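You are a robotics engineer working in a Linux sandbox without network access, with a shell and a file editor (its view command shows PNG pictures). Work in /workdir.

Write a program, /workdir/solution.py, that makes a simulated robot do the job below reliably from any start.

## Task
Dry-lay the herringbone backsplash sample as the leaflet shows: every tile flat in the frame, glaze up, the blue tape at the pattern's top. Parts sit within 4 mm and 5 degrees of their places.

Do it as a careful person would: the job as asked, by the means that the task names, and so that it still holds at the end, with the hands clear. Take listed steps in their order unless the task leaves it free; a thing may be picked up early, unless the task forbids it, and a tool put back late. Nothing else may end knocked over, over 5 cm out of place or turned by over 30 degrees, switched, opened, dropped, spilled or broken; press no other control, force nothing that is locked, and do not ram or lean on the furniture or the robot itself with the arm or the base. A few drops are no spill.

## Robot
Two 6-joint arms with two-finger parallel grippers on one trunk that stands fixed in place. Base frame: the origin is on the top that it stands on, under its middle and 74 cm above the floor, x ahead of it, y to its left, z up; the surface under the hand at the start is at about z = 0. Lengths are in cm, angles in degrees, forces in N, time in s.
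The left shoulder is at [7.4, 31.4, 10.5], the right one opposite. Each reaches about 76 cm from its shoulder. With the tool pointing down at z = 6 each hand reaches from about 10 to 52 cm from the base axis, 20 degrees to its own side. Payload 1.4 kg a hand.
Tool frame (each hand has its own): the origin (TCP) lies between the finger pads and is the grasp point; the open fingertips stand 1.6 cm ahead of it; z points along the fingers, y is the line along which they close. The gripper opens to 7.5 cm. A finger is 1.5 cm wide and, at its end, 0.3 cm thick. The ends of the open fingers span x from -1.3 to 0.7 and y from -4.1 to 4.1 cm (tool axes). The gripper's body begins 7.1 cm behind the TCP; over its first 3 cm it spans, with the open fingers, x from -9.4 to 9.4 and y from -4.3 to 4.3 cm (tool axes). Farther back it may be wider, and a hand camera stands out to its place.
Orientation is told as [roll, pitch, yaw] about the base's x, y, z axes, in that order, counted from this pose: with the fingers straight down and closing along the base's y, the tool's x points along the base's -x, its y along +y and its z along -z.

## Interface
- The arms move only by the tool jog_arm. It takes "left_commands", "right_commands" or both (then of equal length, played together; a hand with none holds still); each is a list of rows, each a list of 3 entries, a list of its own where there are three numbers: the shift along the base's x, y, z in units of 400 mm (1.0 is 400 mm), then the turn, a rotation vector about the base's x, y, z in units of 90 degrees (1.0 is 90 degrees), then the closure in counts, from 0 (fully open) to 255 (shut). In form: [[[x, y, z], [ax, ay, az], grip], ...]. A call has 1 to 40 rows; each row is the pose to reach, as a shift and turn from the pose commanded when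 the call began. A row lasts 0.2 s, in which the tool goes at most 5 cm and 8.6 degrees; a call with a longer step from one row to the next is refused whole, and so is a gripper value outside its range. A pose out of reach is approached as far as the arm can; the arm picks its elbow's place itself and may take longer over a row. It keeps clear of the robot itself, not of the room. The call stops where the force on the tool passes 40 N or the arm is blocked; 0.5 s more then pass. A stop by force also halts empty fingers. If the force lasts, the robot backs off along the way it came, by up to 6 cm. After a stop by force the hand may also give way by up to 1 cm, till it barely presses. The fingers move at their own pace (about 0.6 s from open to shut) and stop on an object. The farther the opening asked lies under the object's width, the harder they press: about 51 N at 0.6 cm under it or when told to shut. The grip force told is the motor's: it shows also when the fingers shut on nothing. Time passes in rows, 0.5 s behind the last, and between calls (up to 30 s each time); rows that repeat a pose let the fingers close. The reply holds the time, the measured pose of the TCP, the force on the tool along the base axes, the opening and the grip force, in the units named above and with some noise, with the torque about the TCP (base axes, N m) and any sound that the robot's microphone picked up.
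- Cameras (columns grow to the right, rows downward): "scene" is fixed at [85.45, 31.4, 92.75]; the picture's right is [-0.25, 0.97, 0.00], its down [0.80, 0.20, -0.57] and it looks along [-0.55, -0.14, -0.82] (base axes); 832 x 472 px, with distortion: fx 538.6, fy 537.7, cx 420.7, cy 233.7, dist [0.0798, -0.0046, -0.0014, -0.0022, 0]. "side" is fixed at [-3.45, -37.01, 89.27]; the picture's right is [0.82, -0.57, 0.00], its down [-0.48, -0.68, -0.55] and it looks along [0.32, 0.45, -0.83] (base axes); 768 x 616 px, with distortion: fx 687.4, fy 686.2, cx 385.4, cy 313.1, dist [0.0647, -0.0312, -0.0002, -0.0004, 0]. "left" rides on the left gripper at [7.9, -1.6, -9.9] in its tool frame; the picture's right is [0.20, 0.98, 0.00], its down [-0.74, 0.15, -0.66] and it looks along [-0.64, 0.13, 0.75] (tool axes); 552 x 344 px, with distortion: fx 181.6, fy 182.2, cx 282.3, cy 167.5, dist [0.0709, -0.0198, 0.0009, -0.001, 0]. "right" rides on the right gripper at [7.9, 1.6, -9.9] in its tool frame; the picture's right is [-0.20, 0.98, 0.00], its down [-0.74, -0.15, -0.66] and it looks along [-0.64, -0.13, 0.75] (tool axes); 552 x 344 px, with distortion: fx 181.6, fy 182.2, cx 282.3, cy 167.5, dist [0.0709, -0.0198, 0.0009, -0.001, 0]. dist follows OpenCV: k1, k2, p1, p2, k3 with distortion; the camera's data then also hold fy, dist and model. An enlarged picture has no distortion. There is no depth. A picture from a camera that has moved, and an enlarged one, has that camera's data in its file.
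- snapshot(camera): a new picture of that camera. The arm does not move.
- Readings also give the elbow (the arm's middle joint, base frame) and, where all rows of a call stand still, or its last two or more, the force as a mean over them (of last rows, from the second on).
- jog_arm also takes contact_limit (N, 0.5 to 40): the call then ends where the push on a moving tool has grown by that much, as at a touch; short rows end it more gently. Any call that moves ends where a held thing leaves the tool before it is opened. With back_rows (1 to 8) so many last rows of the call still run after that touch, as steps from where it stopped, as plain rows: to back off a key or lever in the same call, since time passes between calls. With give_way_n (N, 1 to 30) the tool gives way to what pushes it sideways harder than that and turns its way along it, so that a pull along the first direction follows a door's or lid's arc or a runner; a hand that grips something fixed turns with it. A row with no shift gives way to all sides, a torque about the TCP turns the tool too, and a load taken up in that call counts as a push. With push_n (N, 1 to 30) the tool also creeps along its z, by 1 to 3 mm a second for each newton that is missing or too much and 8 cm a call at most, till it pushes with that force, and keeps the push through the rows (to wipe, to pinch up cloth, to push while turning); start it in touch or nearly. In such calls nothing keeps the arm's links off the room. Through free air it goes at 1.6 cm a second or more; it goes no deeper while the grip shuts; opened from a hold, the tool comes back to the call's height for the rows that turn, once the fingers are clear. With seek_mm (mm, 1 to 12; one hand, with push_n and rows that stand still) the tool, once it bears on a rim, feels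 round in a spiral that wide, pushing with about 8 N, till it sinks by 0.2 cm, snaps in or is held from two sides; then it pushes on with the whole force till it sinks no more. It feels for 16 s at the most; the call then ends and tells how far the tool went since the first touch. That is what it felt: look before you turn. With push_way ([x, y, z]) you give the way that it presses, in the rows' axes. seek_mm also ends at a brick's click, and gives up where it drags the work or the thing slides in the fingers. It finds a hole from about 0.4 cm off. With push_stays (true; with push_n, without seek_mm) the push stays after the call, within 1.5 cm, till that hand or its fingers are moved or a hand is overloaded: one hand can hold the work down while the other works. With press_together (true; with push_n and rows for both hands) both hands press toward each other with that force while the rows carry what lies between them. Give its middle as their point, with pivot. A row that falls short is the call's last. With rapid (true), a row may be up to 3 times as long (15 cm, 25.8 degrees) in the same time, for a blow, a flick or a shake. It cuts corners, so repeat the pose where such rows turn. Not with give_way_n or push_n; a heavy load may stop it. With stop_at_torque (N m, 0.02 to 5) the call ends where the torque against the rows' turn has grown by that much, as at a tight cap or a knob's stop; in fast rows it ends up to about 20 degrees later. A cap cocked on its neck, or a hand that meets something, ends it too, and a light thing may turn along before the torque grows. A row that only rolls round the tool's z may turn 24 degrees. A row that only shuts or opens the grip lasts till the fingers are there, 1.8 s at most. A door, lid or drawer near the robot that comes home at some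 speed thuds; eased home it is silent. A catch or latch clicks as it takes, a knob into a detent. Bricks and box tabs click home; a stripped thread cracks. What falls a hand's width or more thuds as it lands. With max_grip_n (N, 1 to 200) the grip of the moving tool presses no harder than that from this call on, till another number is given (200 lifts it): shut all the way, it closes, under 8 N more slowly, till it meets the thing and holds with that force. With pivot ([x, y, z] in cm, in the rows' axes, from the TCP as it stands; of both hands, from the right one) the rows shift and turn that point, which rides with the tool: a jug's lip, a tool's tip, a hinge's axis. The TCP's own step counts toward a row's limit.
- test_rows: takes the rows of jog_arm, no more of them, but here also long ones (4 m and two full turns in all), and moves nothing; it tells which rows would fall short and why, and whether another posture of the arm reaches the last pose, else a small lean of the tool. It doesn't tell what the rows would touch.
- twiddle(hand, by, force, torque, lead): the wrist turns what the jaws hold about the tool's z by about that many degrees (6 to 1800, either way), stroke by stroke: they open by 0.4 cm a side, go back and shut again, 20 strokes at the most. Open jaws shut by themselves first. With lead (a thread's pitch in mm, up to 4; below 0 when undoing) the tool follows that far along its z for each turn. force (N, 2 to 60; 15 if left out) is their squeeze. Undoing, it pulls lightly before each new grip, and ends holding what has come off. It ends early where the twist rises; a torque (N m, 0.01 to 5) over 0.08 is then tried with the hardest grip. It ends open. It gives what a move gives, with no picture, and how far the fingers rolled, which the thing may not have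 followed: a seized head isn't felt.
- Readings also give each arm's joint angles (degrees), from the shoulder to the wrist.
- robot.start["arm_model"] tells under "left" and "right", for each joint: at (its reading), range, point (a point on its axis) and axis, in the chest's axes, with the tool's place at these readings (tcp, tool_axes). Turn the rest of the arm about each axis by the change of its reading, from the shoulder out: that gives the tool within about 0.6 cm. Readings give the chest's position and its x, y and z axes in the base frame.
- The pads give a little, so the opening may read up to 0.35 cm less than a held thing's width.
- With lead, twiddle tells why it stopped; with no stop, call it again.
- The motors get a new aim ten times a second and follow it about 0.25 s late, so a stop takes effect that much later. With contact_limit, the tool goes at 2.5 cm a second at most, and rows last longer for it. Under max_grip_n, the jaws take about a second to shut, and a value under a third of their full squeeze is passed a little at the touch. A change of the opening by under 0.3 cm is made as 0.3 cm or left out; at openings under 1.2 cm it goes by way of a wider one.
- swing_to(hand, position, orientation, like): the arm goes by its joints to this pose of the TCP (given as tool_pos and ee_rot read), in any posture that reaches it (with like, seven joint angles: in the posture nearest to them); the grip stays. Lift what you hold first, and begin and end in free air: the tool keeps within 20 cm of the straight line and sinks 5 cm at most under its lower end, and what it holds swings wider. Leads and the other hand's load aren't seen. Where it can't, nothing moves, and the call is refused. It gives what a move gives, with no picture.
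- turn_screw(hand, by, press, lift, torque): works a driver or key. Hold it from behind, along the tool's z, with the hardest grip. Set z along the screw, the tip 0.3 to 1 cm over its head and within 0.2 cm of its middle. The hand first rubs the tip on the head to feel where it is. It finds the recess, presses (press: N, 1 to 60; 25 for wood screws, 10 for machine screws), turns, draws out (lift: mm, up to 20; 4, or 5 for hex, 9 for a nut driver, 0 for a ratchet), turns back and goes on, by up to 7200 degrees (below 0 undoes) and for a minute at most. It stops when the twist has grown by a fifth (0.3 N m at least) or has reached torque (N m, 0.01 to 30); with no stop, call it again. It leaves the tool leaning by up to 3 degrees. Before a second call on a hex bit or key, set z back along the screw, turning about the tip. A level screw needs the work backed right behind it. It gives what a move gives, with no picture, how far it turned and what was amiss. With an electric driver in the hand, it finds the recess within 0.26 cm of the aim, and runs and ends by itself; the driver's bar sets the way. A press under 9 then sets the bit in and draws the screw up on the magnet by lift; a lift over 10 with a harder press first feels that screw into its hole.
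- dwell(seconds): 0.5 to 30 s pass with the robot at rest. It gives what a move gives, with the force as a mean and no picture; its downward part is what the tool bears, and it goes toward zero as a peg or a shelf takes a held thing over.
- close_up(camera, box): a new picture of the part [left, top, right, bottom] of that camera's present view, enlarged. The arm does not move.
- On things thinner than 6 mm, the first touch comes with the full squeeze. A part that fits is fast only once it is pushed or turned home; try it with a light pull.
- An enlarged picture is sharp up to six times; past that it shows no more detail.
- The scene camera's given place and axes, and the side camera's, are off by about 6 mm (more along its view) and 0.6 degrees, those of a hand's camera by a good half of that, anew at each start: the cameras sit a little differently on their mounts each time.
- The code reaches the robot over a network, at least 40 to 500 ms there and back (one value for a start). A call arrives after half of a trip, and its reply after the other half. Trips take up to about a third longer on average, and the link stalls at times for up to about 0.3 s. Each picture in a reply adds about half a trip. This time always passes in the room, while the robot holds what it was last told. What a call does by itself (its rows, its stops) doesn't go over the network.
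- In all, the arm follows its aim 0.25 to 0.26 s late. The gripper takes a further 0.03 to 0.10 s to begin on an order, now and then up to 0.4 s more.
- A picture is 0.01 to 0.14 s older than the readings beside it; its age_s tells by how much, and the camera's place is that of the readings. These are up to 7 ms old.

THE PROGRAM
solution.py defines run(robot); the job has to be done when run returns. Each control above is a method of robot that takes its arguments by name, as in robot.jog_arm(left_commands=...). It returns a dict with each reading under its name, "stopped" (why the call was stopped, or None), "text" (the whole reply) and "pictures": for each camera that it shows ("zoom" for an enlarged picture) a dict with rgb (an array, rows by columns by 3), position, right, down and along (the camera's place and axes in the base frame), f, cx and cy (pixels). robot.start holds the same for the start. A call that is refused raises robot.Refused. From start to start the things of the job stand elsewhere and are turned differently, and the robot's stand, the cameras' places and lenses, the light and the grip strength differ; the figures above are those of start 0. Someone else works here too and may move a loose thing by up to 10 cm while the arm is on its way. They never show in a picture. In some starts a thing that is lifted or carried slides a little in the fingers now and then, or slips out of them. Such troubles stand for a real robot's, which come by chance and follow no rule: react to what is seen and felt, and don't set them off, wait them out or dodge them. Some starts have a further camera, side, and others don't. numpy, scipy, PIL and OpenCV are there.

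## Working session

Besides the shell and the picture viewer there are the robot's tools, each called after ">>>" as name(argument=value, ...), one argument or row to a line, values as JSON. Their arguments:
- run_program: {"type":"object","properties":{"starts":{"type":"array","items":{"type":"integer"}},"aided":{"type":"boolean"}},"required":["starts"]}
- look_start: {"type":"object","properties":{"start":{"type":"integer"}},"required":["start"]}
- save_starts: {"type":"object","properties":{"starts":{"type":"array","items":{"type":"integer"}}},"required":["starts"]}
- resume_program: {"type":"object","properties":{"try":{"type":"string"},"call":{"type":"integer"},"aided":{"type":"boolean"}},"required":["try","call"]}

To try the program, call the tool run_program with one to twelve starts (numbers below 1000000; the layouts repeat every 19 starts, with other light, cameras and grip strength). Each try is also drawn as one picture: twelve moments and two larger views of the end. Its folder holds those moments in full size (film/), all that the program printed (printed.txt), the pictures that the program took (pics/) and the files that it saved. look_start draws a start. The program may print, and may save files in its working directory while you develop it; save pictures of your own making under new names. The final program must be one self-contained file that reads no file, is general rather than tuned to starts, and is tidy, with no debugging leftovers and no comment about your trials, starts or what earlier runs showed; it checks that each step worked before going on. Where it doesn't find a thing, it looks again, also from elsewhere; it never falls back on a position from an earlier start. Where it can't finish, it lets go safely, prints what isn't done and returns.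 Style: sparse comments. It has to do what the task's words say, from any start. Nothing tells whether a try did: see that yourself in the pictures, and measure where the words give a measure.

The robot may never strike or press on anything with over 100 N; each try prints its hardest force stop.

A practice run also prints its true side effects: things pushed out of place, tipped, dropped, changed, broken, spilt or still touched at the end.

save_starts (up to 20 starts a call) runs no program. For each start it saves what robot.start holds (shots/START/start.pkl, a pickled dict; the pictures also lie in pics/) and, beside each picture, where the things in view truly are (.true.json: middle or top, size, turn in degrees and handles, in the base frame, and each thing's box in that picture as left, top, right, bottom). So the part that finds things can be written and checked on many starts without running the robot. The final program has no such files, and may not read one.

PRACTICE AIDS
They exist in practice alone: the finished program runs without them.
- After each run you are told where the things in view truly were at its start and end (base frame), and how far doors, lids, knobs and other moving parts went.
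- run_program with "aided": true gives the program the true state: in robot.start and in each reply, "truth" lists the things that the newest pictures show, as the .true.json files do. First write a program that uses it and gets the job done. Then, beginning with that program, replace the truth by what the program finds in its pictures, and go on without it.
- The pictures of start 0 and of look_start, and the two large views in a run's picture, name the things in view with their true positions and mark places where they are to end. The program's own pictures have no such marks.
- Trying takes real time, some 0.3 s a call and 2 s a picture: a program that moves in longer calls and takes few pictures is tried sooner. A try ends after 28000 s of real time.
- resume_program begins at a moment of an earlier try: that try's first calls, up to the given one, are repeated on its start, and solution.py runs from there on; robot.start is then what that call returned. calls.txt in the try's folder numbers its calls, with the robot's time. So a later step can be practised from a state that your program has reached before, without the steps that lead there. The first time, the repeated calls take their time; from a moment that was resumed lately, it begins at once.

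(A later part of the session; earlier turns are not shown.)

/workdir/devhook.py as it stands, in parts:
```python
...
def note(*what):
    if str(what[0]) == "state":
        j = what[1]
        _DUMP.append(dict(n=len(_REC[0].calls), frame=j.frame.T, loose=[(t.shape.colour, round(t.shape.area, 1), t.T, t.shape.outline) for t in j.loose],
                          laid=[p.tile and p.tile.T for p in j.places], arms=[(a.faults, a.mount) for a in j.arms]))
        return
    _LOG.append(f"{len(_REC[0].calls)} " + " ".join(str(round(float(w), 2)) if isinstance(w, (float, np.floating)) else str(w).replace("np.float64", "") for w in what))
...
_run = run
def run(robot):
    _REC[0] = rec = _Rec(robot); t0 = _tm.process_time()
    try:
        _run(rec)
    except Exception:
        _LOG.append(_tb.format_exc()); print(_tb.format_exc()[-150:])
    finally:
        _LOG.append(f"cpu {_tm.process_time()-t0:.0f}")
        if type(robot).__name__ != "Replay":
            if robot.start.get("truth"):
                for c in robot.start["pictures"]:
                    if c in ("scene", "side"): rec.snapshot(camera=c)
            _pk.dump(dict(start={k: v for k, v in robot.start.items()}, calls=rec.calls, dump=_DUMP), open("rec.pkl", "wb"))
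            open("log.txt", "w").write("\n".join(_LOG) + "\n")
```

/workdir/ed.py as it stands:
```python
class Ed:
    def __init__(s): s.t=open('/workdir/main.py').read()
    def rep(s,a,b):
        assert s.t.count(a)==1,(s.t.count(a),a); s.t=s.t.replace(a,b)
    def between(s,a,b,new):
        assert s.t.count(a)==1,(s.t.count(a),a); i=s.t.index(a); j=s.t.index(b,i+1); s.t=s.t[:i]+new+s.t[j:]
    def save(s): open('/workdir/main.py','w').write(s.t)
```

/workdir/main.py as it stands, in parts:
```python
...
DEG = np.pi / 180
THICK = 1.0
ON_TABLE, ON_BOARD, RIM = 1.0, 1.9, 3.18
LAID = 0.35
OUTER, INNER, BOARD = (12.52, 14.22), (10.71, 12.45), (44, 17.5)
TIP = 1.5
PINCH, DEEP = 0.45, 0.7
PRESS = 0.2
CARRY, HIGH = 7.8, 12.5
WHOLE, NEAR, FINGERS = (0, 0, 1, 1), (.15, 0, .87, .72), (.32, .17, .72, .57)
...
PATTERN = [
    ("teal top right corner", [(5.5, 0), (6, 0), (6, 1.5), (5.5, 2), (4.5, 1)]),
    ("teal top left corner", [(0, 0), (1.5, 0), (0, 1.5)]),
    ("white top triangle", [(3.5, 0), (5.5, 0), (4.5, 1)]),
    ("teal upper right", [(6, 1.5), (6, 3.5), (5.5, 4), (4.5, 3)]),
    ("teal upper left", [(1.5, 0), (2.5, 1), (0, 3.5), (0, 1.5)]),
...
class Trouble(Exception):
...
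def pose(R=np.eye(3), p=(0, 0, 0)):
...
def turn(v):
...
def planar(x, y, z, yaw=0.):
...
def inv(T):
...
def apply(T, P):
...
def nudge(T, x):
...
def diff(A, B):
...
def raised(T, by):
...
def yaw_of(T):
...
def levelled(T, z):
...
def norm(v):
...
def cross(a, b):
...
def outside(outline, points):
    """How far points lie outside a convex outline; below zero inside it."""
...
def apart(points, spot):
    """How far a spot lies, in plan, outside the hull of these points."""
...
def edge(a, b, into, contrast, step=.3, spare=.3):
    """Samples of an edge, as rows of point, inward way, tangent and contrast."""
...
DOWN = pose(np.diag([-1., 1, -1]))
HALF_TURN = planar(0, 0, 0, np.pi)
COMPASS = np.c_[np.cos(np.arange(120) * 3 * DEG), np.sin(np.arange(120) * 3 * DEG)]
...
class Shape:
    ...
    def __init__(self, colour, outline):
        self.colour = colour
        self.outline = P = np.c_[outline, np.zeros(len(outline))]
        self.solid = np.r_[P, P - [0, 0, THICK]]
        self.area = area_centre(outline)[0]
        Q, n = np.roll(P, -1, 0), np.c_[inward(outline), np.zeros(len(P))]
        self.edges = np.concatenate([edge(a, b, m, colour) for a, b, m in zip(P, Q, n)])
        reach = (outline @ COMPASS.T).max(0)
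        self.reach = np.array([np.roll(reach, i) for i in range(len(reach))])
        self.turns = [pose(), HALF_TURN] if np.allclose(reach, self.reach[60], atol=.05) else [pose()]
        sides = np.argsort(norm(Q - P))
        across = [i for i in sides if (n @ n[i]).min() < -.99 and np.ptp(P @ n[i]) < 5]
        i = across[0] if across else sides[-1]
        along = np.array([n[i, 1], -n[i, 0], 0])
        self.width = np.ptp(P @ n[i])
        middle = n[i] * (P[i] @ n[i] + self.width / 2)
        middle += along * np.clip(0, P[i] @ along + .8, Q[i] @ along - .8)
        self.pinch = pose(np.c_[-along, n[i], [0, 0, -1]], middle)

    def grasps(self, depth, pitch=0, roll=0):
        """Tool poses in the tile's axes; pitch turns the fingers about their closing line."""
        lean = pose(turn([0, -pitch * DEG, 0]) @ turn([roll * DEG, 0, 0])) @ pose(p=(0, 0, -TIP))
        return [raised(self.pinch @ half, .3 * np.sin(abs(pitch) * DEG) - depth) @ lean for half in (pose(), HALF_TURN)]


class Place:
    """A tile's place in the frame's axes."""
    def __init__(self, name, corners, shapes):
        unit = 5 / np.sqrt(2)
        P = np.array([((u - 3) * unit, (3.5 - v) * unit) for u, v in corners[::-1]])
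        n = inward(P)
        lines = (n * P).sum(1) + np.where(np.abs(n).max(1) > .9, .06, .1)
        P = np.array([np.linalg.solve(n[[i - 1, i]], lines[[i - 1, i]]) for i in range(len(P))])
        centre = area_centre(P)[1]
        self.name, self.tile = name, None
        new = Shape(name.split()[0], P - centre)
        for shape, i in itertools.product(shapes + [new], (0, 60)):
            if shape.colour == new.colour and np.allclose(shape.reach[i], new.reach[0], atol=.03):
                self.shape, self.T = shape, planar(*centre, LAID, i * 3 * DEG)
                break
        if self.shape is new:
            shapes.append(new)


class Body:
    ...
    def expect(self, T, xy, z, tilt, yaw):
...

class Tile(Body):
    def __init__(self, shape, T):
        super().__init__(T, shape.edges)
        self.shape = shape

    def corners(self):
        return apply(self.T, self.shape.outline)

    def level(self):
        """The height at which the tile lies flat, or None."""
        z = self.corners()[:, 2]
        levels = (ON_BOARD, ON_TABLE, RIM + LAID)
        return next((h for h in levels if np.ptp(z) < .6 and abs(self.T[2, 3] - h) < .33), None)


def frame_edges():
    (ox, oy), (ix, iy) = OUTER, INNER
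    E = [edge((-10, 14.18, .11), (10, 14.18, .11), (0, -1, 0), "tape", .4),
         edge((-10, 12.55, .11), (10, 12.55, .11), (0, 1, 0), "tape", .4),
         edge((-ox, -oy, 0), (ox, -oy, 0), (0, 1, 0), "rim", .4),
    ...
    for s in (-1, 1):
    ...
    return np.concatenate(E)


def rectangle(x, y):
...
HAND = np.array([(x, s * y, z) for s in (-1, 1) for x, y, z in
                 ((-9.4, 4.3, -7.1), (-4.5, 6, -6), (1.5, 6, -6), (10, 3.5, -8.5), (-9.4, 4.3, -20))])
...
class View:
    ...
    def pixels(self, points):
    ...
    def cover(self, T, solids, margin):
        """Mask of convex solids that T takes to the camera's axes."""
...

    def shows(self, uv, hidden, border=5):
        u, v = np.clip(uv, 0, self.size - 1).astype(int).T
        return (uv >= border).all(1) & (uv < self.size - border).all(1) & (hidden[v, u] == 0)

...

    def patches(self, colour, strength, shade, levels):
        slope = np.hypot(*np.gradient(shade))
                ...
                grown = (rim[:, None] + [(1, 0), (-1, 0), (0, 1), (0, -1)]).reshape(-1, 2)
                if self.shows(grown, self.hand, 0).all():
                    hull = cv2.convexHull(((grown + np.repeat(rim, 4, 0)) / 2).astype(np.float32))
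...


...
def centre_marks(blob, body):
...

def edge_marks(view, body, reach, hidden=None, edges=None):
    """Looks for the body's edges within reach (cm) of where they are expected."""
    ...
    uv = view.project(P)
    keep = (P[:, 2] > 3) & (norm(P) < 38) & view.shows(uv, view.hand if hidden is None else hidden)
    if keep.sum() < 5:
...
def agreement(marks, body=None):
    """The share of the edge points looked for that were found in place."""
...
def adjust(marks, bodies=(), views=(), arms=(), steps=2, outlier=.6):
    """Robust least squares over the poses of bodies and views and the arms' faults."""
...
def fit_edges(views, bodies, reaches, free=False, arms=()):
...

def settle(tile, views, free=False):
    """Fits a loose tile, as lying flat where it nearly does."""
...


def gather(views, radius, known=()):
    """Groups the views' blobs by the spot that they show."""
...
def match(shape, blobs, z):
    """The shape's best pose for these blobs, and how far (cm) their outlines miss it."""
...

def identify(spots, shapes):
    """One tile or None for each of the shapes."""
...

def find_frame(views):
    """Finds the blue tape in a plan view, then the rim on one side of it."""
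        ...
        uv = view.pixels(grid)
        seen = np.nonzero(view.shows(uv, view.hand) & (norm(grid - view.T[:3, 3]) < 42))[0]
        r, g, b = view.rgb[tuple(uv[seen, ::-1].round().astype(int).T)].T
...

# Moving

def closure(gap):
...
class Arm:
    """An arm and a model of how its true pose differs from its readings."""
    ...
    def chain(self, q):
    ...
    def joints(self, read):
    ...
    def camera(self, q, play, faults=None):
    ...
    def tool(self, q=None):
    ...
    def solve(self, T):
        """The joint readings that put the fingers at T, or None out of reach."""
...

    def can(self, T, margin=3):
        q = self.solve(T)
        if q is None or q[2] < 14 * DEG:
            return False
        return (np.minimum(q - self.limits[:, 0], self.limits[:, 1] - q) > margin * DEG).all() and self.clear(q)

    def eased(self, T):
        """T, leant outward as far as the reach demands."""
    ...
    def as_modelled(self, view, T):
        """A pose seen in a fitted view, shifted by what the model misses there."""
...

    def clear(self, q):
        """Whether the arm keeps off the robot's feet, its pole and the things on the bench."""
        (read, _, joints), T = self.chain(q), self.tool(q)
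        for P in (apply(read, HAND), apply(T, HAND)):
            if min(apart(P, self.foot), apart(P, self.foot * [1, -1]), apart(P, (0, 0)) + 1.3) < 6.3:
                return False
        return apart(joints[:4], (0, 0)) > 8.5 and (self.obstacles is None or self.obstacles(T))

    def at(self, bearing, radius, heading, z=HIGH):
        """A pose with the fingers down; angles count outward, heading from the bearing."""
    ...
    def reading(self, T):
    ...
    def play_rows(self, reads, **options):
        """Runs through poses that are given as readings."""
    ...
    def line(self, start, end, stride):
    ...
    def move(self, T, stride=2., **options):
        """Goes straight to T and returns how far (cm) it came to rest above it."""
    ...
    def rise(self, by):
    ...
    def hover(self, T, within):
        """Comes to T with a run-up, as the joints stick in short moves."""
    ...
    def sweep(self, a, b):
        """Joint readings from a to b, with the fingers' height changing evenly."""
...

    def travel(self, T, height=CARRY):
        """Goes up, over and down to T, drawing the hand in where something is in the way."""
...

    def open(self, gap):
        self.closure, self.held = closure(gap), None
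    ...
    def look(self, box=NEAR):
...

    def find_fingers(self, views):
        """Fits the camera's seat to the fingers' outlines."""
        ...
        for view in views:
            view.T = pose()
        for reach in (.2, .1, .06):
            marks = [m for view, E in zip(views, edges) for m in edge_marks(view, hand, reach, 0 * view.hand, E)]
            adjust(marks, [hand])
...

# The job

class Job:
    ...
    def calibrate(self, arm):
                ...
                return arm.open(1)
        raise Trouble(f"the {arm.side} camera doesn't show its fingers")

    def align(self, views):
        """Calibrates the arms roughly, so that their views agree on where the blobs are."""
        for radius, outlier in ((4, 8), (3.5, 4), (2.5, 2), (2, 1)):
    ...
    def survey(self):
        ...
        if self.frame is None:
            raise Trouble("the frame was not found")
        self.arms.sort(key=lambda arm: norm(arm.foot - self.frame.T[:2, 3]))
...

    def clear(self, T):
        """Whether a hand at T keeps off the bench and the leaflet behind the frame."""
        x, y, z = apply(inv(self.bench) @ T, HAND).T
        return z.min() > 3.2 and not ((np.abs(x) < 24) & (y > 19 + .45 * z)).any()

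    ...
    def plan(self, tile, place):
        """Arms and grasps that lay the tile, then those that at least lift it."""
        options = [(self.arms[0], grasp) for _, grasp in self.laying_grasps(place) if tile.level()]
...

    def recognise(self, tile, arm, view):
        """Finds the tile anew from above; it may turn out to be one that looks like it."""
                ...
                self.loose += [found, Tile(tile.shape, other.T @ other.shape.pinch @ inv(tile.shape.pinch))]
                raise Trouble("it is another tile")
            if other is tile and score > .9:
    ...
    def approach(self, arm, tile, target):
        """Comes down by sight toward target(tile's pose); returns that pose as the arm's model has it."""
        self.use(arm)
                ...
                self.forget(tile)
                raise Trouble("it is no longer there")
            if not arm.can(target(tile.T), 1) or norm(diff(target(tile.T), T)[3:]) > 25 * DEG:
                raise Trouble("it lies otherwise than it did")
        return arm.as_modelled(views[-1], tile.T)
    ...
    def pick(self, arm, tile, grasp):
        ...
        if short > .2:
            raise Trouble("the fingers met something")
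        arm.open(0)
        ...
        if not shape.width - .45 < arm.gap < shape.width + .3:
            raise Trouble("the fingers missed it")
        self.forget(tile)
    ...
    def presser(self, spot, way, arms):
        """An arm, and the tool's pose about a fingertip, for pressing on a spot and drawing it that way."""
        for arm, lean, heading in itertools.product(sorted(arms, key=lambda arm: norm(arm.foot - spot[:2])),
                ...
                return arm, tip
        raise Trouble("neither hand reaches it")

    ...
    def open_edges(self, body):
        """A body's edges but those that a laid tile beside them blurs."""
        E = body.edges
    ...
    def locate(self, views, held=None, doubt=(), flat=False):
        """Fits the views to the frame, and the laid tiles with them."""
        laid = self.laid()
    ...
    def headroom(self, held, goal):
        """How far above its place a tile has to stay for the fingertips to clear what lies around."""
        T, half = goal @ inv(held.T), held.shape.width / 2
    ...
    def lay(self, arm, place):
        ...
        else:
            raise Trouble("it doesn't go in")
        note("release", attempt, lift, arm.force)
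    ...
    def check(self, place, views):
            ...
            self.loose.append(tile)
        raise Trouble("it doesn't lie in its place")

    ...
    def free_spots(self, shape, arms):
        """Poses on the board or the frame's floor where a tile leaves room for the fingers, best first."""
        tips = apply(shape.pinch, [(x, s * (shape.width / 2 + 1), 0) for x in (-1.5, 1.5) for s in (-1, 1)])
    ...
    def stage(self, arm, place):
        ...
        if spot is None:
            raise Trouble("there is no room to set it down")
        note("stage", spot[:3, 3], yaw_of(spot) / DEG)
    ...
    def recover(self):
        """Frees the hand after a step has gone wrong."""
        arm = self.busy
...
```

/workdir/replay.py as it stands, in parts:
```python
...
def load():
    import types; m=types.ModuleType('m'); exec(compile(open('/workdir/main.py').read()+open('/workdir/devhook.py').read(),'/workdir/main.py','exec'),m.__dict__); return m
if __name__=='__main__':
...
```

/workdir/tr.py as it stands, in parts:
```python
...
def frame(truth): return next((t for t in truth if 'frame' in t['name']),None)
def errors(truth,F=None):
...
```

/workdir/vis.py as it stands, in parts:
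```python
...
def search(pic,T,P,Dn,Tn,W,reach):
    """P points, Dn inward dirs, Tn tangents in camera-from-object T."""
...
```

```bash
cd /workdir && cat > t_bias.py <<'E'
import sys,re,pickle,numpy as np,tr,main as M
num=lambda s:[float(x) for x in re.findall(r'-?\d+\.?\d*',s)]
for run in sys.argv[1:]:
    r=pickle.load(open(run+'/rec.pkl','rb')); rows={}; name=None
    F=next(tr.frame(c[2]['truth']) for c in r['calls'] if c[2].get('truth') and tr.frame(c[2]['truth']))
    for l in open(run+'/log.txt'):
        w=l.split()
        if len(w)<2: continue
        if w[1]=='PICK': name=re.search(r'PICK (.*?) (left|right|\[\]) \[',l).group(1)
        if w[1]=='held': held=num(l)
        if w[1]=='steer':
            T=r['calls'][int(w[0])-1][2].get('truth'); 
            if not T: continue
            i=[p.name for p in tr.PL].index(name); e=tr.errors(T+[F])[i]; s=num(l)[1:]
            if e and M.norm(e[0])<.6: rows.setdefault(name,[]).append([e[0][0]-s[0],e[0][1]-s[1],e[2]-s[2],held[4],held[6]])
    print(run)
    for k,v in rows.items(): v=np.array(v); print('  %-26s n=%2d true-est'%(k,len(v)),v[:,:3].mean(0),'sd z %.2f'%v[:,2].std(),'held depth %.2f pitch %.0f'%(v[:,3].mean(),v[:,4].mean()))
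E
python t_bias.py runs/018_start0 runs/018_start13 runs/018_start2
```

```text
runs/018_start0
  teal top right corner      n= 6 true-est [-0.03  0.02  0.03] sd z 0.02 held depth 0.57 pitch -0
  teal top left corner       n= 5 true-est [ 0.02 -0.03 -0.07] sd z 0.03 held depth 0.50 pitch 0
  white top triangle         n= 4 true-est [-0.02  0.02  0.11] sd z 0.01 held depth 0.56 pitch 1
  teal upper right           n= 4 true-est [-0.   -0.02 -0.06] sd z 0.06 held depth 0.59 pitch 1
  teal upper left            n= 5 true-est [ 0.04 -0.04 -0.1 ] sd z 0.03 held depth 0.47 pitch -1
  white top                  n= 4 true-est [-0.    0.03 -0.06] sd z 0.02 held depth 0.42 pitch -0
  teal lower right           n= 3 true-est [-0.01  0.02 -0.02] sd z 0.01 held depth 0.57 pitch 1
  teal middle left           n= 3 true-est [ 0.09 -0.01 -0.07] sd z 0.01 held depth 0.46 pitch -1
  white upper whole          n= 4 true-est [0.03 0.05 0.03] sd z 0.04 held depth 0.57 pitch 0
  white bottom               n= 3 true-est [-0.09 -0.09 -0.15] sd z 0.01 held depth 0.45 pitch 0
  white lower whole          n= 5 true-est [0.   0.06 0.02] sd z 0.02 held depth 0.50 pitch 0
  teal bottom triangle       n= 3 true-est [0.04 0.   0.06] sd z 0.01 held depth 0.40 pitch -0
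  teal bottom right corner   n= 3 true-est [ 0.09 -0.02 -0.04] sd z 0.02 held depth 0.59 pitch 0
runs/018_start13
  teal top right corner      n= 3 true-est [-0.05  0.04  0.11] sd z 0.01 held depth 0.43 pitch 0
  teal top left corner       n= 4 true-est [-0.02  0.01  0.06] sd z 0.04 held depth 0.63 pitch 1
  white top triangle         n=10 true-est [-0.03 -0.1   0.16] sd z 0.13 held depth 0.50 pitch -6
  teal upper right           n= 6 true-est [ 0.02 -0.07 -0.09] sd z 0.02 held depth 0.43 pitch 0
  teal upper left            n= 4 true-est [-0.04  0.02  0.06] sd z 0.02 held depth 0.35 pitch -0
  teal lower right           n= 4 true-est [ 0.07 -0.1  -0.14] sd z 0.02 held depth 0.45 pitch 0
  teal middle left           n= 4 true-est [-0.01  0.03 -0.01] sd z 0.03 held depth 0.45 pitch 2
  white upper whole          n= 4 true-est [0.05 0.02 0.01] sd z 0.04 held depth 0.52 pitch 0
  white bottom               n= 3 true-est [-0.01  0.05 -0.03] sd z 0.01 held depth 0.45 pitch -0
  teal lower left            n= 4 true-est [-0.02 -0.   -0.02] sd z 0.02 held depth 0.45 pitch -0
  white lower whole          n= 3 true-est [0.02 0.06 0.05] sd z 0.03 held depth 0.40 pitch 0
  white top                  n= 5 true-est [-0.    0.06 -0.08] sd z 0.03 held depth 0.58 pitch -0
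  teal bottom triangle       n= 3 true-est [0.02 0.01 0.09] sd z 0.03 held depth 0.27 pitch -1
runs/018_start2
  teal top right corner      n= 4 true-est [ 0.   -0.01  0.04] sd z 0.03 held depth 0.47 pitch -0
  white top triangle         n= 4 true-est [-0.01 -0.06  0.06] sd z 0.03 held depth 0.58 pitch 1
  teal upper right           n= 4 true-est [ 0.03 -0.06 -0.12] sd z 0.04 held depth 0.40 pitch -4
  teal upper left            n= 4 true-est [ 0.02 -0.02 -0.06] sd z 0.02 held depth 0.57 pitch -0
  white top                  n= 5 true-est [ 0.02  0.05 -0.06] sd z 0.04 held depth 0.43 pitch -0
  teal lower right           n=91 true-est [ 0.03  0.01 -0.  ] sd z 0.05 held depth 0.51 pitch -10
  teal middle left           n= 5 true-est [ 0.02 -0.02 -0.03] sd z 0.03 held depth 0.59 pitch -5
  white upper whole          n=112 true-est [0.08 0.12 0.02] sd z 0.07 held depth 0.65 pitch -10
  white bottom               n=11 true-est [-0.15 -0.15 -0.14] sd z 0.04 held depth 0.51 pitch 1
  teal lower left            n= 4 true-est [ 0.02 -0.02 -0.03] sd z 0.03 held depth 0.60 pitch -1
  white lower whole          n=322 true-est [-0.01  0.07  0.04] sd z 0.09 held depth 0.62 pitch -8
  teal bottom triangle       n= 3 true-est [-0.04 -0.04  0.04] sd z 0.01 held depth 0.43 pitch -0
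  teal bottom right corner   n=47 true-est [0.05 0.08 0.09] sd z 0.06 held depth 0.70 pitch 5
```

```bash
cd /workdir && cp main.py old/main_018.py && cat > e1.py <<'EOF'
from ed import Ed
e=Ed()
e.rep('''ON_TABLE, ON_BOARD, RIM = 1.0, 1.9, 3.18
LAID = 0.35
''','''BOARD_TOP, FLOOR, RIM = 0.9, 2.53, 3.18
ON_BOARD, LAID = BOARD_TOP + THICK, FLOOR + THICK
''')
e.rep('''        middle += along * np.clip(0, P[i] @ along + .8, Q[i] @ along - .8)
        self.pinch = pose(np.c_[-along, n[i], [0, 0, -1]], middle)

    def grasps(self, depth, pitch=0, roll=0):
        """Tool poses in the tile's axes; pitch turns the fingers about their closing line."""
        lean = pose(turn([0, -pitch * DEG, 0]) @ turn([roll * DEG, 0, 0])) @ pose(p=(0, 0, -TIP))
        return [raised(self.pinch @ half, .3 * np.sin(abs(pitch) * DEG) - depth) @ lean for half in (pose(), HALF_TURN)]
''','''        first, last = P[i] @ along + .8, Q[i] @ along - .8
        centre = np.clip(0, first, last)
        self.pinch = pose(np.c_[-along, n[i], [0, 0, -1]], middle + centre * along)
        self.shifts = [0] + [s for s in (2, -2, 4, -4) if across and first < centre - s < last]

    def grasps(self, depth, pitch=0, roll=0, shift=0):
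        """Tool poses in the tile's axes; pitch turns the fingers about their closing line."""
        lean = pose(turn([0, -pitch * DEG, 0]) @ turn([roll * DEG, 0, 0])) @ pose(p=(0, 0, -TIP))
        pinch = self.pinch @ pose(p=(shift, 0, depth - .3 * np.sin(abs(pitch) * DEG)))
        return [pinch @ half @ lean for half in (pose(), HALF_TURN)]
''')
e.rep('''        self.name, self.tile = name, None
''','''        self.name, self.tile, self.done, self.steps, self.troubles = name, None, False, 0, 0
''')
e.rep("planar(*centre, LAID, i * 3 * DEG)","planar(*centre, LAID - RIM, i * 3 * DEG)")
e.between('class Tile(Body):','def frame_edges','''class Tile(Body):
    def __init__(self, shape, T):
        super().__init__(T, shape.edges)
        self.shape, self.flat, self.afloat = shape, True, 0

    def corners(self):
        return apply(self.T, self.shape.outline)

    def top(self, points):
        """The glaze's height over these points."""
        n, centre, z = self.T[:3, 2], self.T[:3, 3], self.corners()[:, 2]
        return np.clip(centre[2] - (points[..., :2] - centre[:2]) @ n[:2] / n[2], z.min(), z.max())

    def overhangs(self):
        return not self.flat and self.corners()[:, 2].min() < THICK + .45


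''')
e.between('def settle(tile','def gather','')
e.between('def identify(','def find_frame','')
e.between('    def travel(self','    def open(self','''    def routes(self, a, b, height):
        yield [a, b]
        for radius, limits in itertools.product((32, 24, 19), ((-60, 60), (0, 0), (90, 90), (-90, -90))):
            stops = [self.solve(self.at(-q[0] / DEG, radius, np.clip(q[5] / DEG, *limits), height)) for q in (a, b)]
            yield from ([a, stops[0], b], [a, stops[1], b], [a, *stops, b])

    def travel(self, T, height=CARRY, strict=True):
        """Goes up, over and down to T, drawing the hand in where something is in the way."""
        up, over = (self.solve(self.eased(raised(P, max(0, height - P[2, 3])))) for P in (self.tool(), T))
        end = self.solve(self.eased(T))
        paths = []
        for route in self.routes(up, over, height):
            path = [q for a, b in zip(route, route[1:]) for q in self.sweep(a, b)]
            paths.append((sum(not self.clear(q) for q in path[:-1]), path))
            if paths[-1][0] == 0:
                break
        reads = [self.aim]
        for q in [up, up] + min(paths, key=lambda found: found[0])[1] + [over]:
            reads += self.line(reads[-1], self.chain(q)[0], 4)
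        goal = self.chain(end)[0]
        self.play_rows(reads[1:] + self.line(reads[-1], goal, 1) + [goal])
        if strict and norm(diff(self.read, goal)[:3]) > 1.5:
            raise Trouble("the arm didn't get there")

''')
e.between('# The job','def run(robot)',open('/workdir/job.txt').read())
e.t=e.t[:e.t.index('def run(robot)')]+'''def run(robot):
    job = Job(robot)
    try:
        job.survey()
        job.work()
    except (Trouble, robot.Refused) as trouble:
        print("Stopped:", trouble)
    job.finish()
    left = [place.name for place in job.places if not place.done]
    print("Not laid: " + ", ".join(left) if left else "Every tile is laid and checked.")
'''
e.rep('''# Moving
''',open('/workdir/bench.txt').read()+'''# Moving
''')
e.save()
EOF
cat > bench.txt <<'EOF'
class Bench:
    """What is known to lie where."""

    def __init__(self, frame, places):
        self.frame, self.places, self.loose, self.lost = frame, places, [], {}
        self.T = levelled(frame.T, 0)

    def laid(self):
        return [place.tile for place in self.places if place.tile]

    def tiles(self, but=None):
        return [tile for tile in self.loose + self.laid() if tile is not but]

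    def missing(self):
        shapes = [place.shape for place in self.places]
        for tile in self.tiles():
            shapes.remove(tile.shape)
        return shapes

    def forget(self, tile):
        self.lost[tile.shape] = tile.T
        self.loose = [other for other in self.loose if other is not tile]
        for place in self.places:
            if place.tile is tile:
                place.tile, place.done = None, False

    def board(self):
        return apply(self.T, rectangle(*BOARD))

    def things(self, points, tiles):
        """For each thing, how far the points lie outside it in plan, and its height there."""
        outer, inner = (outside(apply(self.frame.T, rectangle(*size)), points) for size in (OUTER, INNER))
        fixed = [(outside(self.board(), points), BOARD_TOP), (outer, FLOOR), (np.maximum(outer, -inner), RIM + .1)]
        return fixed + [(outside(tile.corners(), points), tile.top(points)) for tile in tiles]

    def room(self, points, but=None):
        """How far points are from whatever reaches up to them."""
        return np.min([np.where(points[..., 2] > top + .1, 9, gap)
                       for gap, top in self.things(points, self.tiles(but))], 0)

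    def height(self, points, margin, tiles):
        return np.max([np.where(gap < margin, top, 0) for gap, top in self.things(points, tiles)], 0)

    def clear(self, T):
        """Whether a hand at T keeps off the bench and the leaflet behind the frame."""
        x, y, z = apply(inv(self.T) @ T, HAND).T
        return z.min() > 3.2 and not ((np.abs(x) < 24) & (y > 19 + .45 * z)).any()

    def afloat(self, tile, T):
        """How far a tile at T is above resting on what lies under it."""
        P = apply(T, np.r_[tile.shape.outline, tile.edges[:, :3]] - [0, 0, THICK])
        under = [other for other in self.tiles(tile) if other.T[2, 3] < T[2, 3] + .3]
        return (P[:, 2] - self.height(P, -.3, under)).min()

    def settle(self, tile, views, free=False):
        """Fits a loose tile as resting on the bench, and flat where it nearly is."""
        tile.expect(tile.T, 1, .5, 10, 10)
        fit_edges(views, [tile], (.4, .2, .1), free)
        T = levelled(tile.T, tile.T[2, 3])
        tile.afloat = self.afloat(tile, T)
        tile.flat = np.ptp(tile.corners()[:, 2]) < .6 and abs(tile.afloat) < .33
        if tile.flat:
            tile.expect(raised(T, -tile.afloat), 1, .03, .15, 10)
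        else:
            tile.afloat = self.afloat(tile, tile.T)
            tile.anchor, tile.slack[2] = raised(tile.T, -tile.afloat), max(.08, tile.afloat ** 2)
        return agreement(fit_edges(views, [tile], (.15, .1), free))

    def identify(self, spots):
        """Adds the missing tiles that these spots show."""
        shapes, fits = self.missing(), {}
        for spot, shape in itertools.product(spots, set(shapes)):
            blobs = spot.blobs[:5]
            if spot.colour == shape.colour and .5 < np.median([b.area for b in blobs]) / shape.area < 1.7:
                miss, tile = match(shape, blobs, spot.T[2, 3])
                if miss < .4:
                    share = self.settle(tile, [blob.view for blob in blobs])
                    cost = miss + .3 * (1 - share) + .15 / len(blobs) + .1 * min(abs(tile.afloat), 2)
                    fits[spot, shape] = (cost, tile)
        costs = [[fits.get((spot, shape), (9,))[0] for spot in spots] + [.7] * len(shapes) for shape in shapes]
        self.loose += [fits[spots[j], shapes[i]][1] for i, j in zip(*linear_sum_assignment(costs)) if j < len(spots)]

    def rescan(self, views):
        spots = [spot for spot in gather(views, 2) if not any(
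            tile.shape.colour == spot.colour and spot.blobs[0].miss(tile.T) < 1.5 for tile in self.tiles())]
        before = len(self.loose)
        self.identify(spots)
        note("rescan", len(self.missing()), len(spots), [(t.shape.colour, round(t.shape.area), t.T[:3, 3], t.T[:2, 2], round(t.afloat, 2)) for t in self.loose[before:]])

    def hunt(self, shape, views):
        """Searches for a dropped tile, which may make one patch with others of its colour."""
        known = [tile.corners() for tile in self.tiles() if tile.shape.colour == shape.colour]
        guess = self.lost[shape]
        gains = [view.gains(shape.colour, known, guess[:3, 3]) for view in views]
        E = shape.edges[::3]
        face = np.concatenate([E[:, :3] + .25 * E[:, 3:6], .6 * E[::2, :3], .25 * E[::4, :3]])
        points = np.r_[face, E[:, :3] - [0, 0, .6]]

        def placed(x, P):
            R = Rotation.from_rotvec(x[:, 3:] * [1, 1, 0]) * Rotation.from_rotvec(x[:, 3:] * [0, 0, 1])
            return P @ R.as_matrix().transpose(0, 2, 1) + x[:, None, :3]

        def worth(x):
            P, total = placed(x, points), 0
            outward = x[:, None, :3] - placed(x, E[:, 3:6])
            for view, gain in zip(views, gains):
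                u, v = np.clip(view.pixels(P), 0, view.size - 1).astype(int).transpose(2, 0, 1)
                found, eye = gain[v, u], view.T[:3, 3] - P[:, len(face):]
                facing = np.maximum(0, (eye * outward).sum(2) / norm(eye))
                total += shape.area * found[:, :len(face), 0].mean(1) + (found[:, len(face):, 1] * facing).sum(1)
            return total / len(views)

        random = np.random.default_rng(0)
        x = random.normal(np.r_[guess[:2, 3], 0, 0, 0, yaw_of(guess)], [3, 3, 0, 0, 0, 1.2], (12000, 6))
        under = self.height(placed(x, E[:, :3]), -.2, self.tiles())
        x[:, 2] = THICK + np.where(np.arange(len(x)) % 2, under.max(1), (under.max(1) + under.min(1)) / 2)
        for spread in np.geomspace(.5, .08, 10):
            best = x[np.argsort(-worth(x))[:40]]
            x = np.r_[best, random.normal(np.repeat(best, 40, 0), spread * np.array([1, 1, .5, .2, .2, .25]))]
        score, (*centre, roll, pitch, yaw) = worth(best[:1])[0], best[0]
        tile = Tile(shape, pose(turn([roll, pitch, 0]) @ turn([0, 0, yaw]), centre))
        share = self.settle(tile, views)
        note("hunt", score, share, best[0], tile.T[:3, 3], tile.T[:2, 2], tile.afloat, "guess", guess[:3, 3])
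        if score > 1 and share > .55 and abs(tile.afloat) < .7:
            self.loose.append(tile)

    def recognise(self, tile, blob):
        """Fits a tile anew to its blob; it may turn out to be one that looks like it."""
        shapes = {other.shape: other for other in self.loose + [tile]
                  if other.shape.colour == tile.shape.colour and .8 < other.shape.area / tile.shape.area < 1.25}
        self.loose.remove(tile)
        fits = []
        for shape, other in shapes.items():
            miss, found = match(shape, [blob], tile.T[2, 3])
            if miss < .25:
                share = self.settle(found, [blob.view])
                fits.append((share - .2 * min(abs(found.afloat), 1) + .08 * (other is tile), other, found))
        note("recognise", [(round(s, 2), round(f.shape.area), f.T[2, 3].round(2)) for s, _, f in fits])
        score, other, found = max(fits, key=lambda fit: fit[0], default=(0, tile, None))
        if other is not tile and score > .85:
            self.loose = [t for t in self.loose if t.shape is not other.shape] + [found]
            self.lost[tile.shape] = other.T
            raise Trouble("it is another tile")
        self.loose.append(tile)
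        if other is tile and score > .75:
            T = min((found.T @ half for half in tile.shape.turns), key=lambda T: norm(diff(T, tile.T)[3:]))
            if np.abs(apply(T, tile.shape.outline) - tile.corners())[:, :2].max() > .45:
                tile.T = T

    def open_edges(self, body):
        """A body's edges but those that a laid tile beside them blurs."""
        E = body.edges
        beside = apply(body.T, E[:, :3] - .5 * E[:, 3:6])
        keep = np.ones(len(E), bool)
        for tile in self.laid():
            if tile is not body and (body is self.frame or tile.shape.colour == body.shape.colour == "teal"):
                keep &= outside(tile.corners(), beside) > 0
        return E[keep]

    def locate(self, views, doubt=(), flat=False):
        """Fits the views to the frame, and the laid tiles with them."""
        laid = self.laid()
        for tile in laid:
            slack = (.05, .02, .1, .5) if tile not in doubt else (.5, .02, .1, 5) if flat else (.5, .3, 5, 5)
            tile.expect(tile.T, *slack)
        edges = {body: self.open_edges(body) for body in [self.frame] + laid}
        for view in views:
            view.slack = 4
        for reach in (.35, .18, .08):
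            marks = [m for view in views for body, E in edges.items() for m in edge_marks(view, body, reach, E)]
            adjust(marks, laid, views, outlier=max(.6, 5 * reach))
        note("locate", round(agreement(marks, self.frame), 2), round(agreement(marks), 2), sum(m.looked for m in marks), diff(views[-1].T, views[-1].arm.camera(views[-1].q, views[-1].play)) * [1, 1, 1, 57, 57, 57])
        return marks

    def poses(self, place):
        return [self.frame.T @ place.T @ half for half in place.shape.turns]

    def astray(self, place, tile, points=None):
        """How far a tile's corners, or other points of it, are from their places."""
        points = tile.shape.outline if points is None else points
        goal = min(self.poses(place), key=lambda T: norm(diff(T, tile.T)[3:]))
        return apply(tile.T, points) - apply(goal, points)

    def roomiest(self, shape, goal):
        """The goal, shifted a little where laid tiles have come too near."""
        points = np.r_[shape.outline, shape.edges[:, :3]] - [0, 0, .7]
        steps = np.linspace(-.16, .16, 9)
        shifts = np.array(list(itertools.product(steps, steps, (0,), (0,), (0,), steps[::2] / shape.reach.max())))
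        poses = [nudge(goal, shift) for shift in shifts]
        P = np.array([apply(T, points) for T in poses])
        worth = np.minimum(self.room(P).min(1), .15) - .3 * norm(P - apply(goal, points)).mean(1)
        return poses[worth.argmax()]

    def free_spots(self, shape, cost):
        """Poses on the board or the frame's floor where a tile leaves room for the fingers, best first."""
        tips = apply(shape.pinch, [(x, s * (shape.width / 2 + 1), 0) for x in (-1.5, 1.5) for s in (-1, 1)])
        extent = np.r_[shape.edges[::4, :3], shape.outline, tips] - [0, 0, .6]
        grid = apply(self.T, list(itertools.product(*(np.arange(3.5 - size, size - 3.4, 2) for size in BOARD), [0])))
        grid[:, 2] = self.height(grid, 0, []) + THICK
        grid = grid[(grid[:, 2] < LAID + .1) & (self.room(grid - [0, 0, .6]) > 2)]
        costs, spots = cost(grid[:, :2]) + grid[:, 2], []
        for yaw in np.arange(18) * 20 * DEG:
            room = self.room(grid[:, None] + apply(planar(0, 0, 0, yaw), extent)).min(1)
            spots += [(c - 4 * min(r, 2), planar(*p, yaw)) for p, r, c in zip(grid, room, costs) if r > .7]
        return [spot for _, spot in sorted(spots, key=lambda spot: spot[0])]


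EOF
cat > job.txt <<'EOF'
# The job

class Job:
    # Bearing, radius and heading of the hand for the survey.
    INBOARD = [(5, 24, 15), (-5, 31, -30), (-15, 20, 40), (-30, 30, 35), (-45, 40, -5), (-45, 34, -50),
               (-45, 26, -95), (-60, 24, -50), (-25, 22, -10)]
    OUTBOARD = [(15, 28, 20), (35, 32, -45), (40, 36, 5), (50, 25, 10), (60, 24, 95), (72, 24, 40)]
    ACROSS = [(-10, 38, 0), (-25, 40, -30), (-35, 34, 10), (-20, 28, -50), (-40, 22, 20)]

    def __init__(self, robot):
        self.robot = robot
        self.arms = [Arm(robot, side) for side in ("left", "right")]
        shapes = []
        self.places = [Place(name, corners, shapes) for name, corners in PATTERN]
        self.bench, self.busy, self.blocked, self.avoided = None, None, False, []

    def park(self, arm):
        arm.travel(arm.at(25, 18, 0, 17), HIGH, False)

    def use(self, arm):
        for other in self.arms:
            if other is not arm and self.busy is not arm:
                self.park(other)
        self.busy = arm

    def tour(self, arm, stops):
        self.use(arm)
        views = []
        for i, stop in enumerate(stops):
            arm.travel(arm.at(*stop, HIGH - 3 * (i % 2)), strict=False)
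            views.append(arm.look(WHOLE))
        return views

    def views_of(self, point, arm):
        """Near views of a spot from different sides."""
        self.use(arm)
        arm.open(1)
        out = point[:2] - arm.foot
        spot = arm.foot + out * np.clip(norm(out), 19, 45) / norm(out)
        headings = np.arctan2(out[1], out[0]) + np.arange(-105, 106, 15) * DEG
        poses = [arm.eased(planar(*spot, 10, h) @ DOWN @ pose(p=(-2, 0, 0))) for h in headings]
        poses, views = [T for T in poses if arm.can(T, 1)], []
        for T in poses[::max(1, (len(poses) - 1) // 2)][:3] or [arm.at(*self.INBOARD[-2])]:
            arm.travel(T, strict=False)
            views.append(arm.look())
        return views

    def calibrate(self, arm):
        self.use(arm)
        views = []
        for stop in self.INBOARD[:4]:
            arm.travel(arm.at(*stop))
            for gap in (7.5, 3.6):
                arm.open(gap)
                views.append(arm.look(FINGERS))
            if arm.find_fingers(views):
                return arm.open(1)
        raise Trouble(f"the {arm.side} camera doesn't show its fingers")

    def align(self, views):
        """Calibrates the arms roughly, so that their views agree on where the blobs are."""
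        for radius, outlier in ((4, 8), (3.5, 4), (2.5, 2), (2, 1)):
            spots = [spot for spot in gather(views, radius) if len(spot.blobs) > 1]
            for spot in spots:
                spot.expect(pose(p=[*spot.T[:2, 3], ON_BOARD]), 10, .3, 1, 1)
            adjust([centre_marks(b, spot) for spot in spots for b in spot.blobs], spots, views, self.arms, 3, outlier)
        note("spots", len(spots), [len(s.blobs) for s in spots])
        return spots

    def survey(self):
        views = []
        for arm in self.arms:
            self.calibrate(arm)
            views += self.tour(arm, self.INBOARD)
        self.align(views)
        frame = find_frame(views)
        if frame is None:
            views += [view for arm in self.arms for view in self.tour(arm, self.ACROSS)]
            self.align(views)
            frame = find_frame(views)
        if frame is None:
            raise Trouble("the frame was not found")
        self.arms.sort(key=lambda arm: norm(arm.foot - frame.T[:2, 3]))
        views += self.tour(self.arms[0], self.OUTBOARD)
        spots = self.align(views)
        marks = fit_edges(views, [frame], (.6, .4, .25))
        for _ in range(2):
            spots, bench = gather(views, 2, spots), Bench(frame, self.places)
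            bench.identify(spots)
            marks = fit_edges(views, [frame] + bench.loose, (.4, .25, .15), True, self.arms)
            note("survey", len(bench.loose), [round(float(agreement(marks, b)), 2) for b in [frame] + bench.loose], "afloat", max(abs(t.afloat) for t in bench.loose))
        self.bench, bench.T = bench, levelled(frame.T, 0)
        for arm in self.arms:
            arm.obstacles = bench.clear
        note("state", self)

    def follow_frame(self):
        """Finds the frame again; the laid tiles go with it."""
        bench = self.bench
        views = self.tour(self.arms[0], self.INBOARD[:6])
        frame = find_frame(views)
        if frame:
            fit_edges(views, [frame], (.25, .15), True)
            for tile in bench.laid():
                tile.T = frame.T @ inv(bench.frame.T) @ tile.T
            bench.frame = frame

    def goals(self, place, grasp, margin):
        """The poses of the tile in its place that the laying arm reaches with this grasp."""
        arm = self.arms[0]
        return [T for T in self.bench.poses(place)
                if arm.can(T @ grasp, 3 + margin, margin) and arm.can(raised(T @ grasp, 1.6), margin, margin)]

    def laying_grasps(self, place):
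        return [(pitch, grasp) for pitch in (0, 5, 10) for grasp in place.shape.grasps(PINCH, pitch)
                if self.goals(place, grasp, 3)]

    def finger_room(self, tile, grasp):
        tips = apply(tile.T @ grasp, [(x, s * tile.shape.width / 2, TIP) for x in (-.7, 0, .7) for s in (-1, 1)])
        return self.bench.room(tips, tile).min() if tips[:, 2].min() > .05 else 0

    def plans(self, tile, place):
        """Arms and grasps that lay the tile, then those that at least lift it."""
        options = [(self.arms[0], grasp) for _, grasp in self.laying_grasps(place) if tile.flat]
        pitches, rolls = (0, 8, -8, 16, -16, 24, -24, 32), (0, 3, -3, 6, -6) + (() if tile.flat else (11, -11))
        ways = sorted(itertools.product(pitches, rolls, tile.shape.shifts), key=lambda way: np.abs(way) @ [1, 4, 5])
        options += [(arm, grasp) for (pitch, roll, shift), arm in itertools.product(ways, self.arms)
                    for grasp in tile.shape.grasps(DEEP - min(abs(roll), 6) / 60, pitch, roll, shift)]
        return ((arm, grasp) for arm, grasp in options
                if self.finger_room(tile, grasp) > .75 and arm.takes(tile.T @ grasp))

    def find(self, shape):
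        """A loose tile of this shape; looks around where one was lost, then everywhere."""
        bench = self.bench
        if shape in bench.missing() and shape in bench.lost:
            point = bench.lost[shape][:3, 3]
            arm = min(self.arms, key=lambda arm: norm(arm.foot - point[:2]) - 8 * (arm is self.busy))
            views = self.views_of(point, arm)
            bench.locate(views)
            bench.rescan(views)
            if shape in bench.missing():
                bench.hunt(shape, views)
        rounds = [(arm, self.INBOARD + self.ACROSS) for arm in self.arms] + [(self.arms[0], self.OUTBOARD)]
        for arm, stops in rounds:
            if shape in bench.missing():
                self.use(arm)
                arm.open(1)
                bench.rescan(self.tour(arm, stops))
        tiles = [tile for tile in bench.loose if tile.shape is shape]
        if not tiles:
            raise Trouble("the tile was not found")
        return max(tiles, key=lambda tile: (tile.T[2, 3] > ON_BOARD + .3, bench.loose.index(tile)))

    def approach(self, arm, tile, target):
        """Comes down by sight toward target(tile's pose); returns that pose as the arm's model has it."""
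        self.use(arm)
        views = []
        for up in (5.5, 1.8):
            T = target(tile.T)
            back = 0 if views else max(-3, apply(inv(T), tile.corners())[:, 0].max() - 7)
            poses = [T @ pose(p=(back, 0, -up)), raised(T @ pose(p=(back, 0, 0)), up), raised(T, min(up, 4))]
            above = next((P for P in poses if arm.can(arm.eased(P), 1)), poses[-1])
            arm.move(above, 1) if views else arm.travel(above)
            views.append(arm.look())
            before = tile.T
            if len(views) == 1:
                blobs = views[0].blobs_at(tile) or arm.look(WHOLE).blobs_at(tile)
                if blobs:
                    self.bench.recognise(tile, blobs[0])
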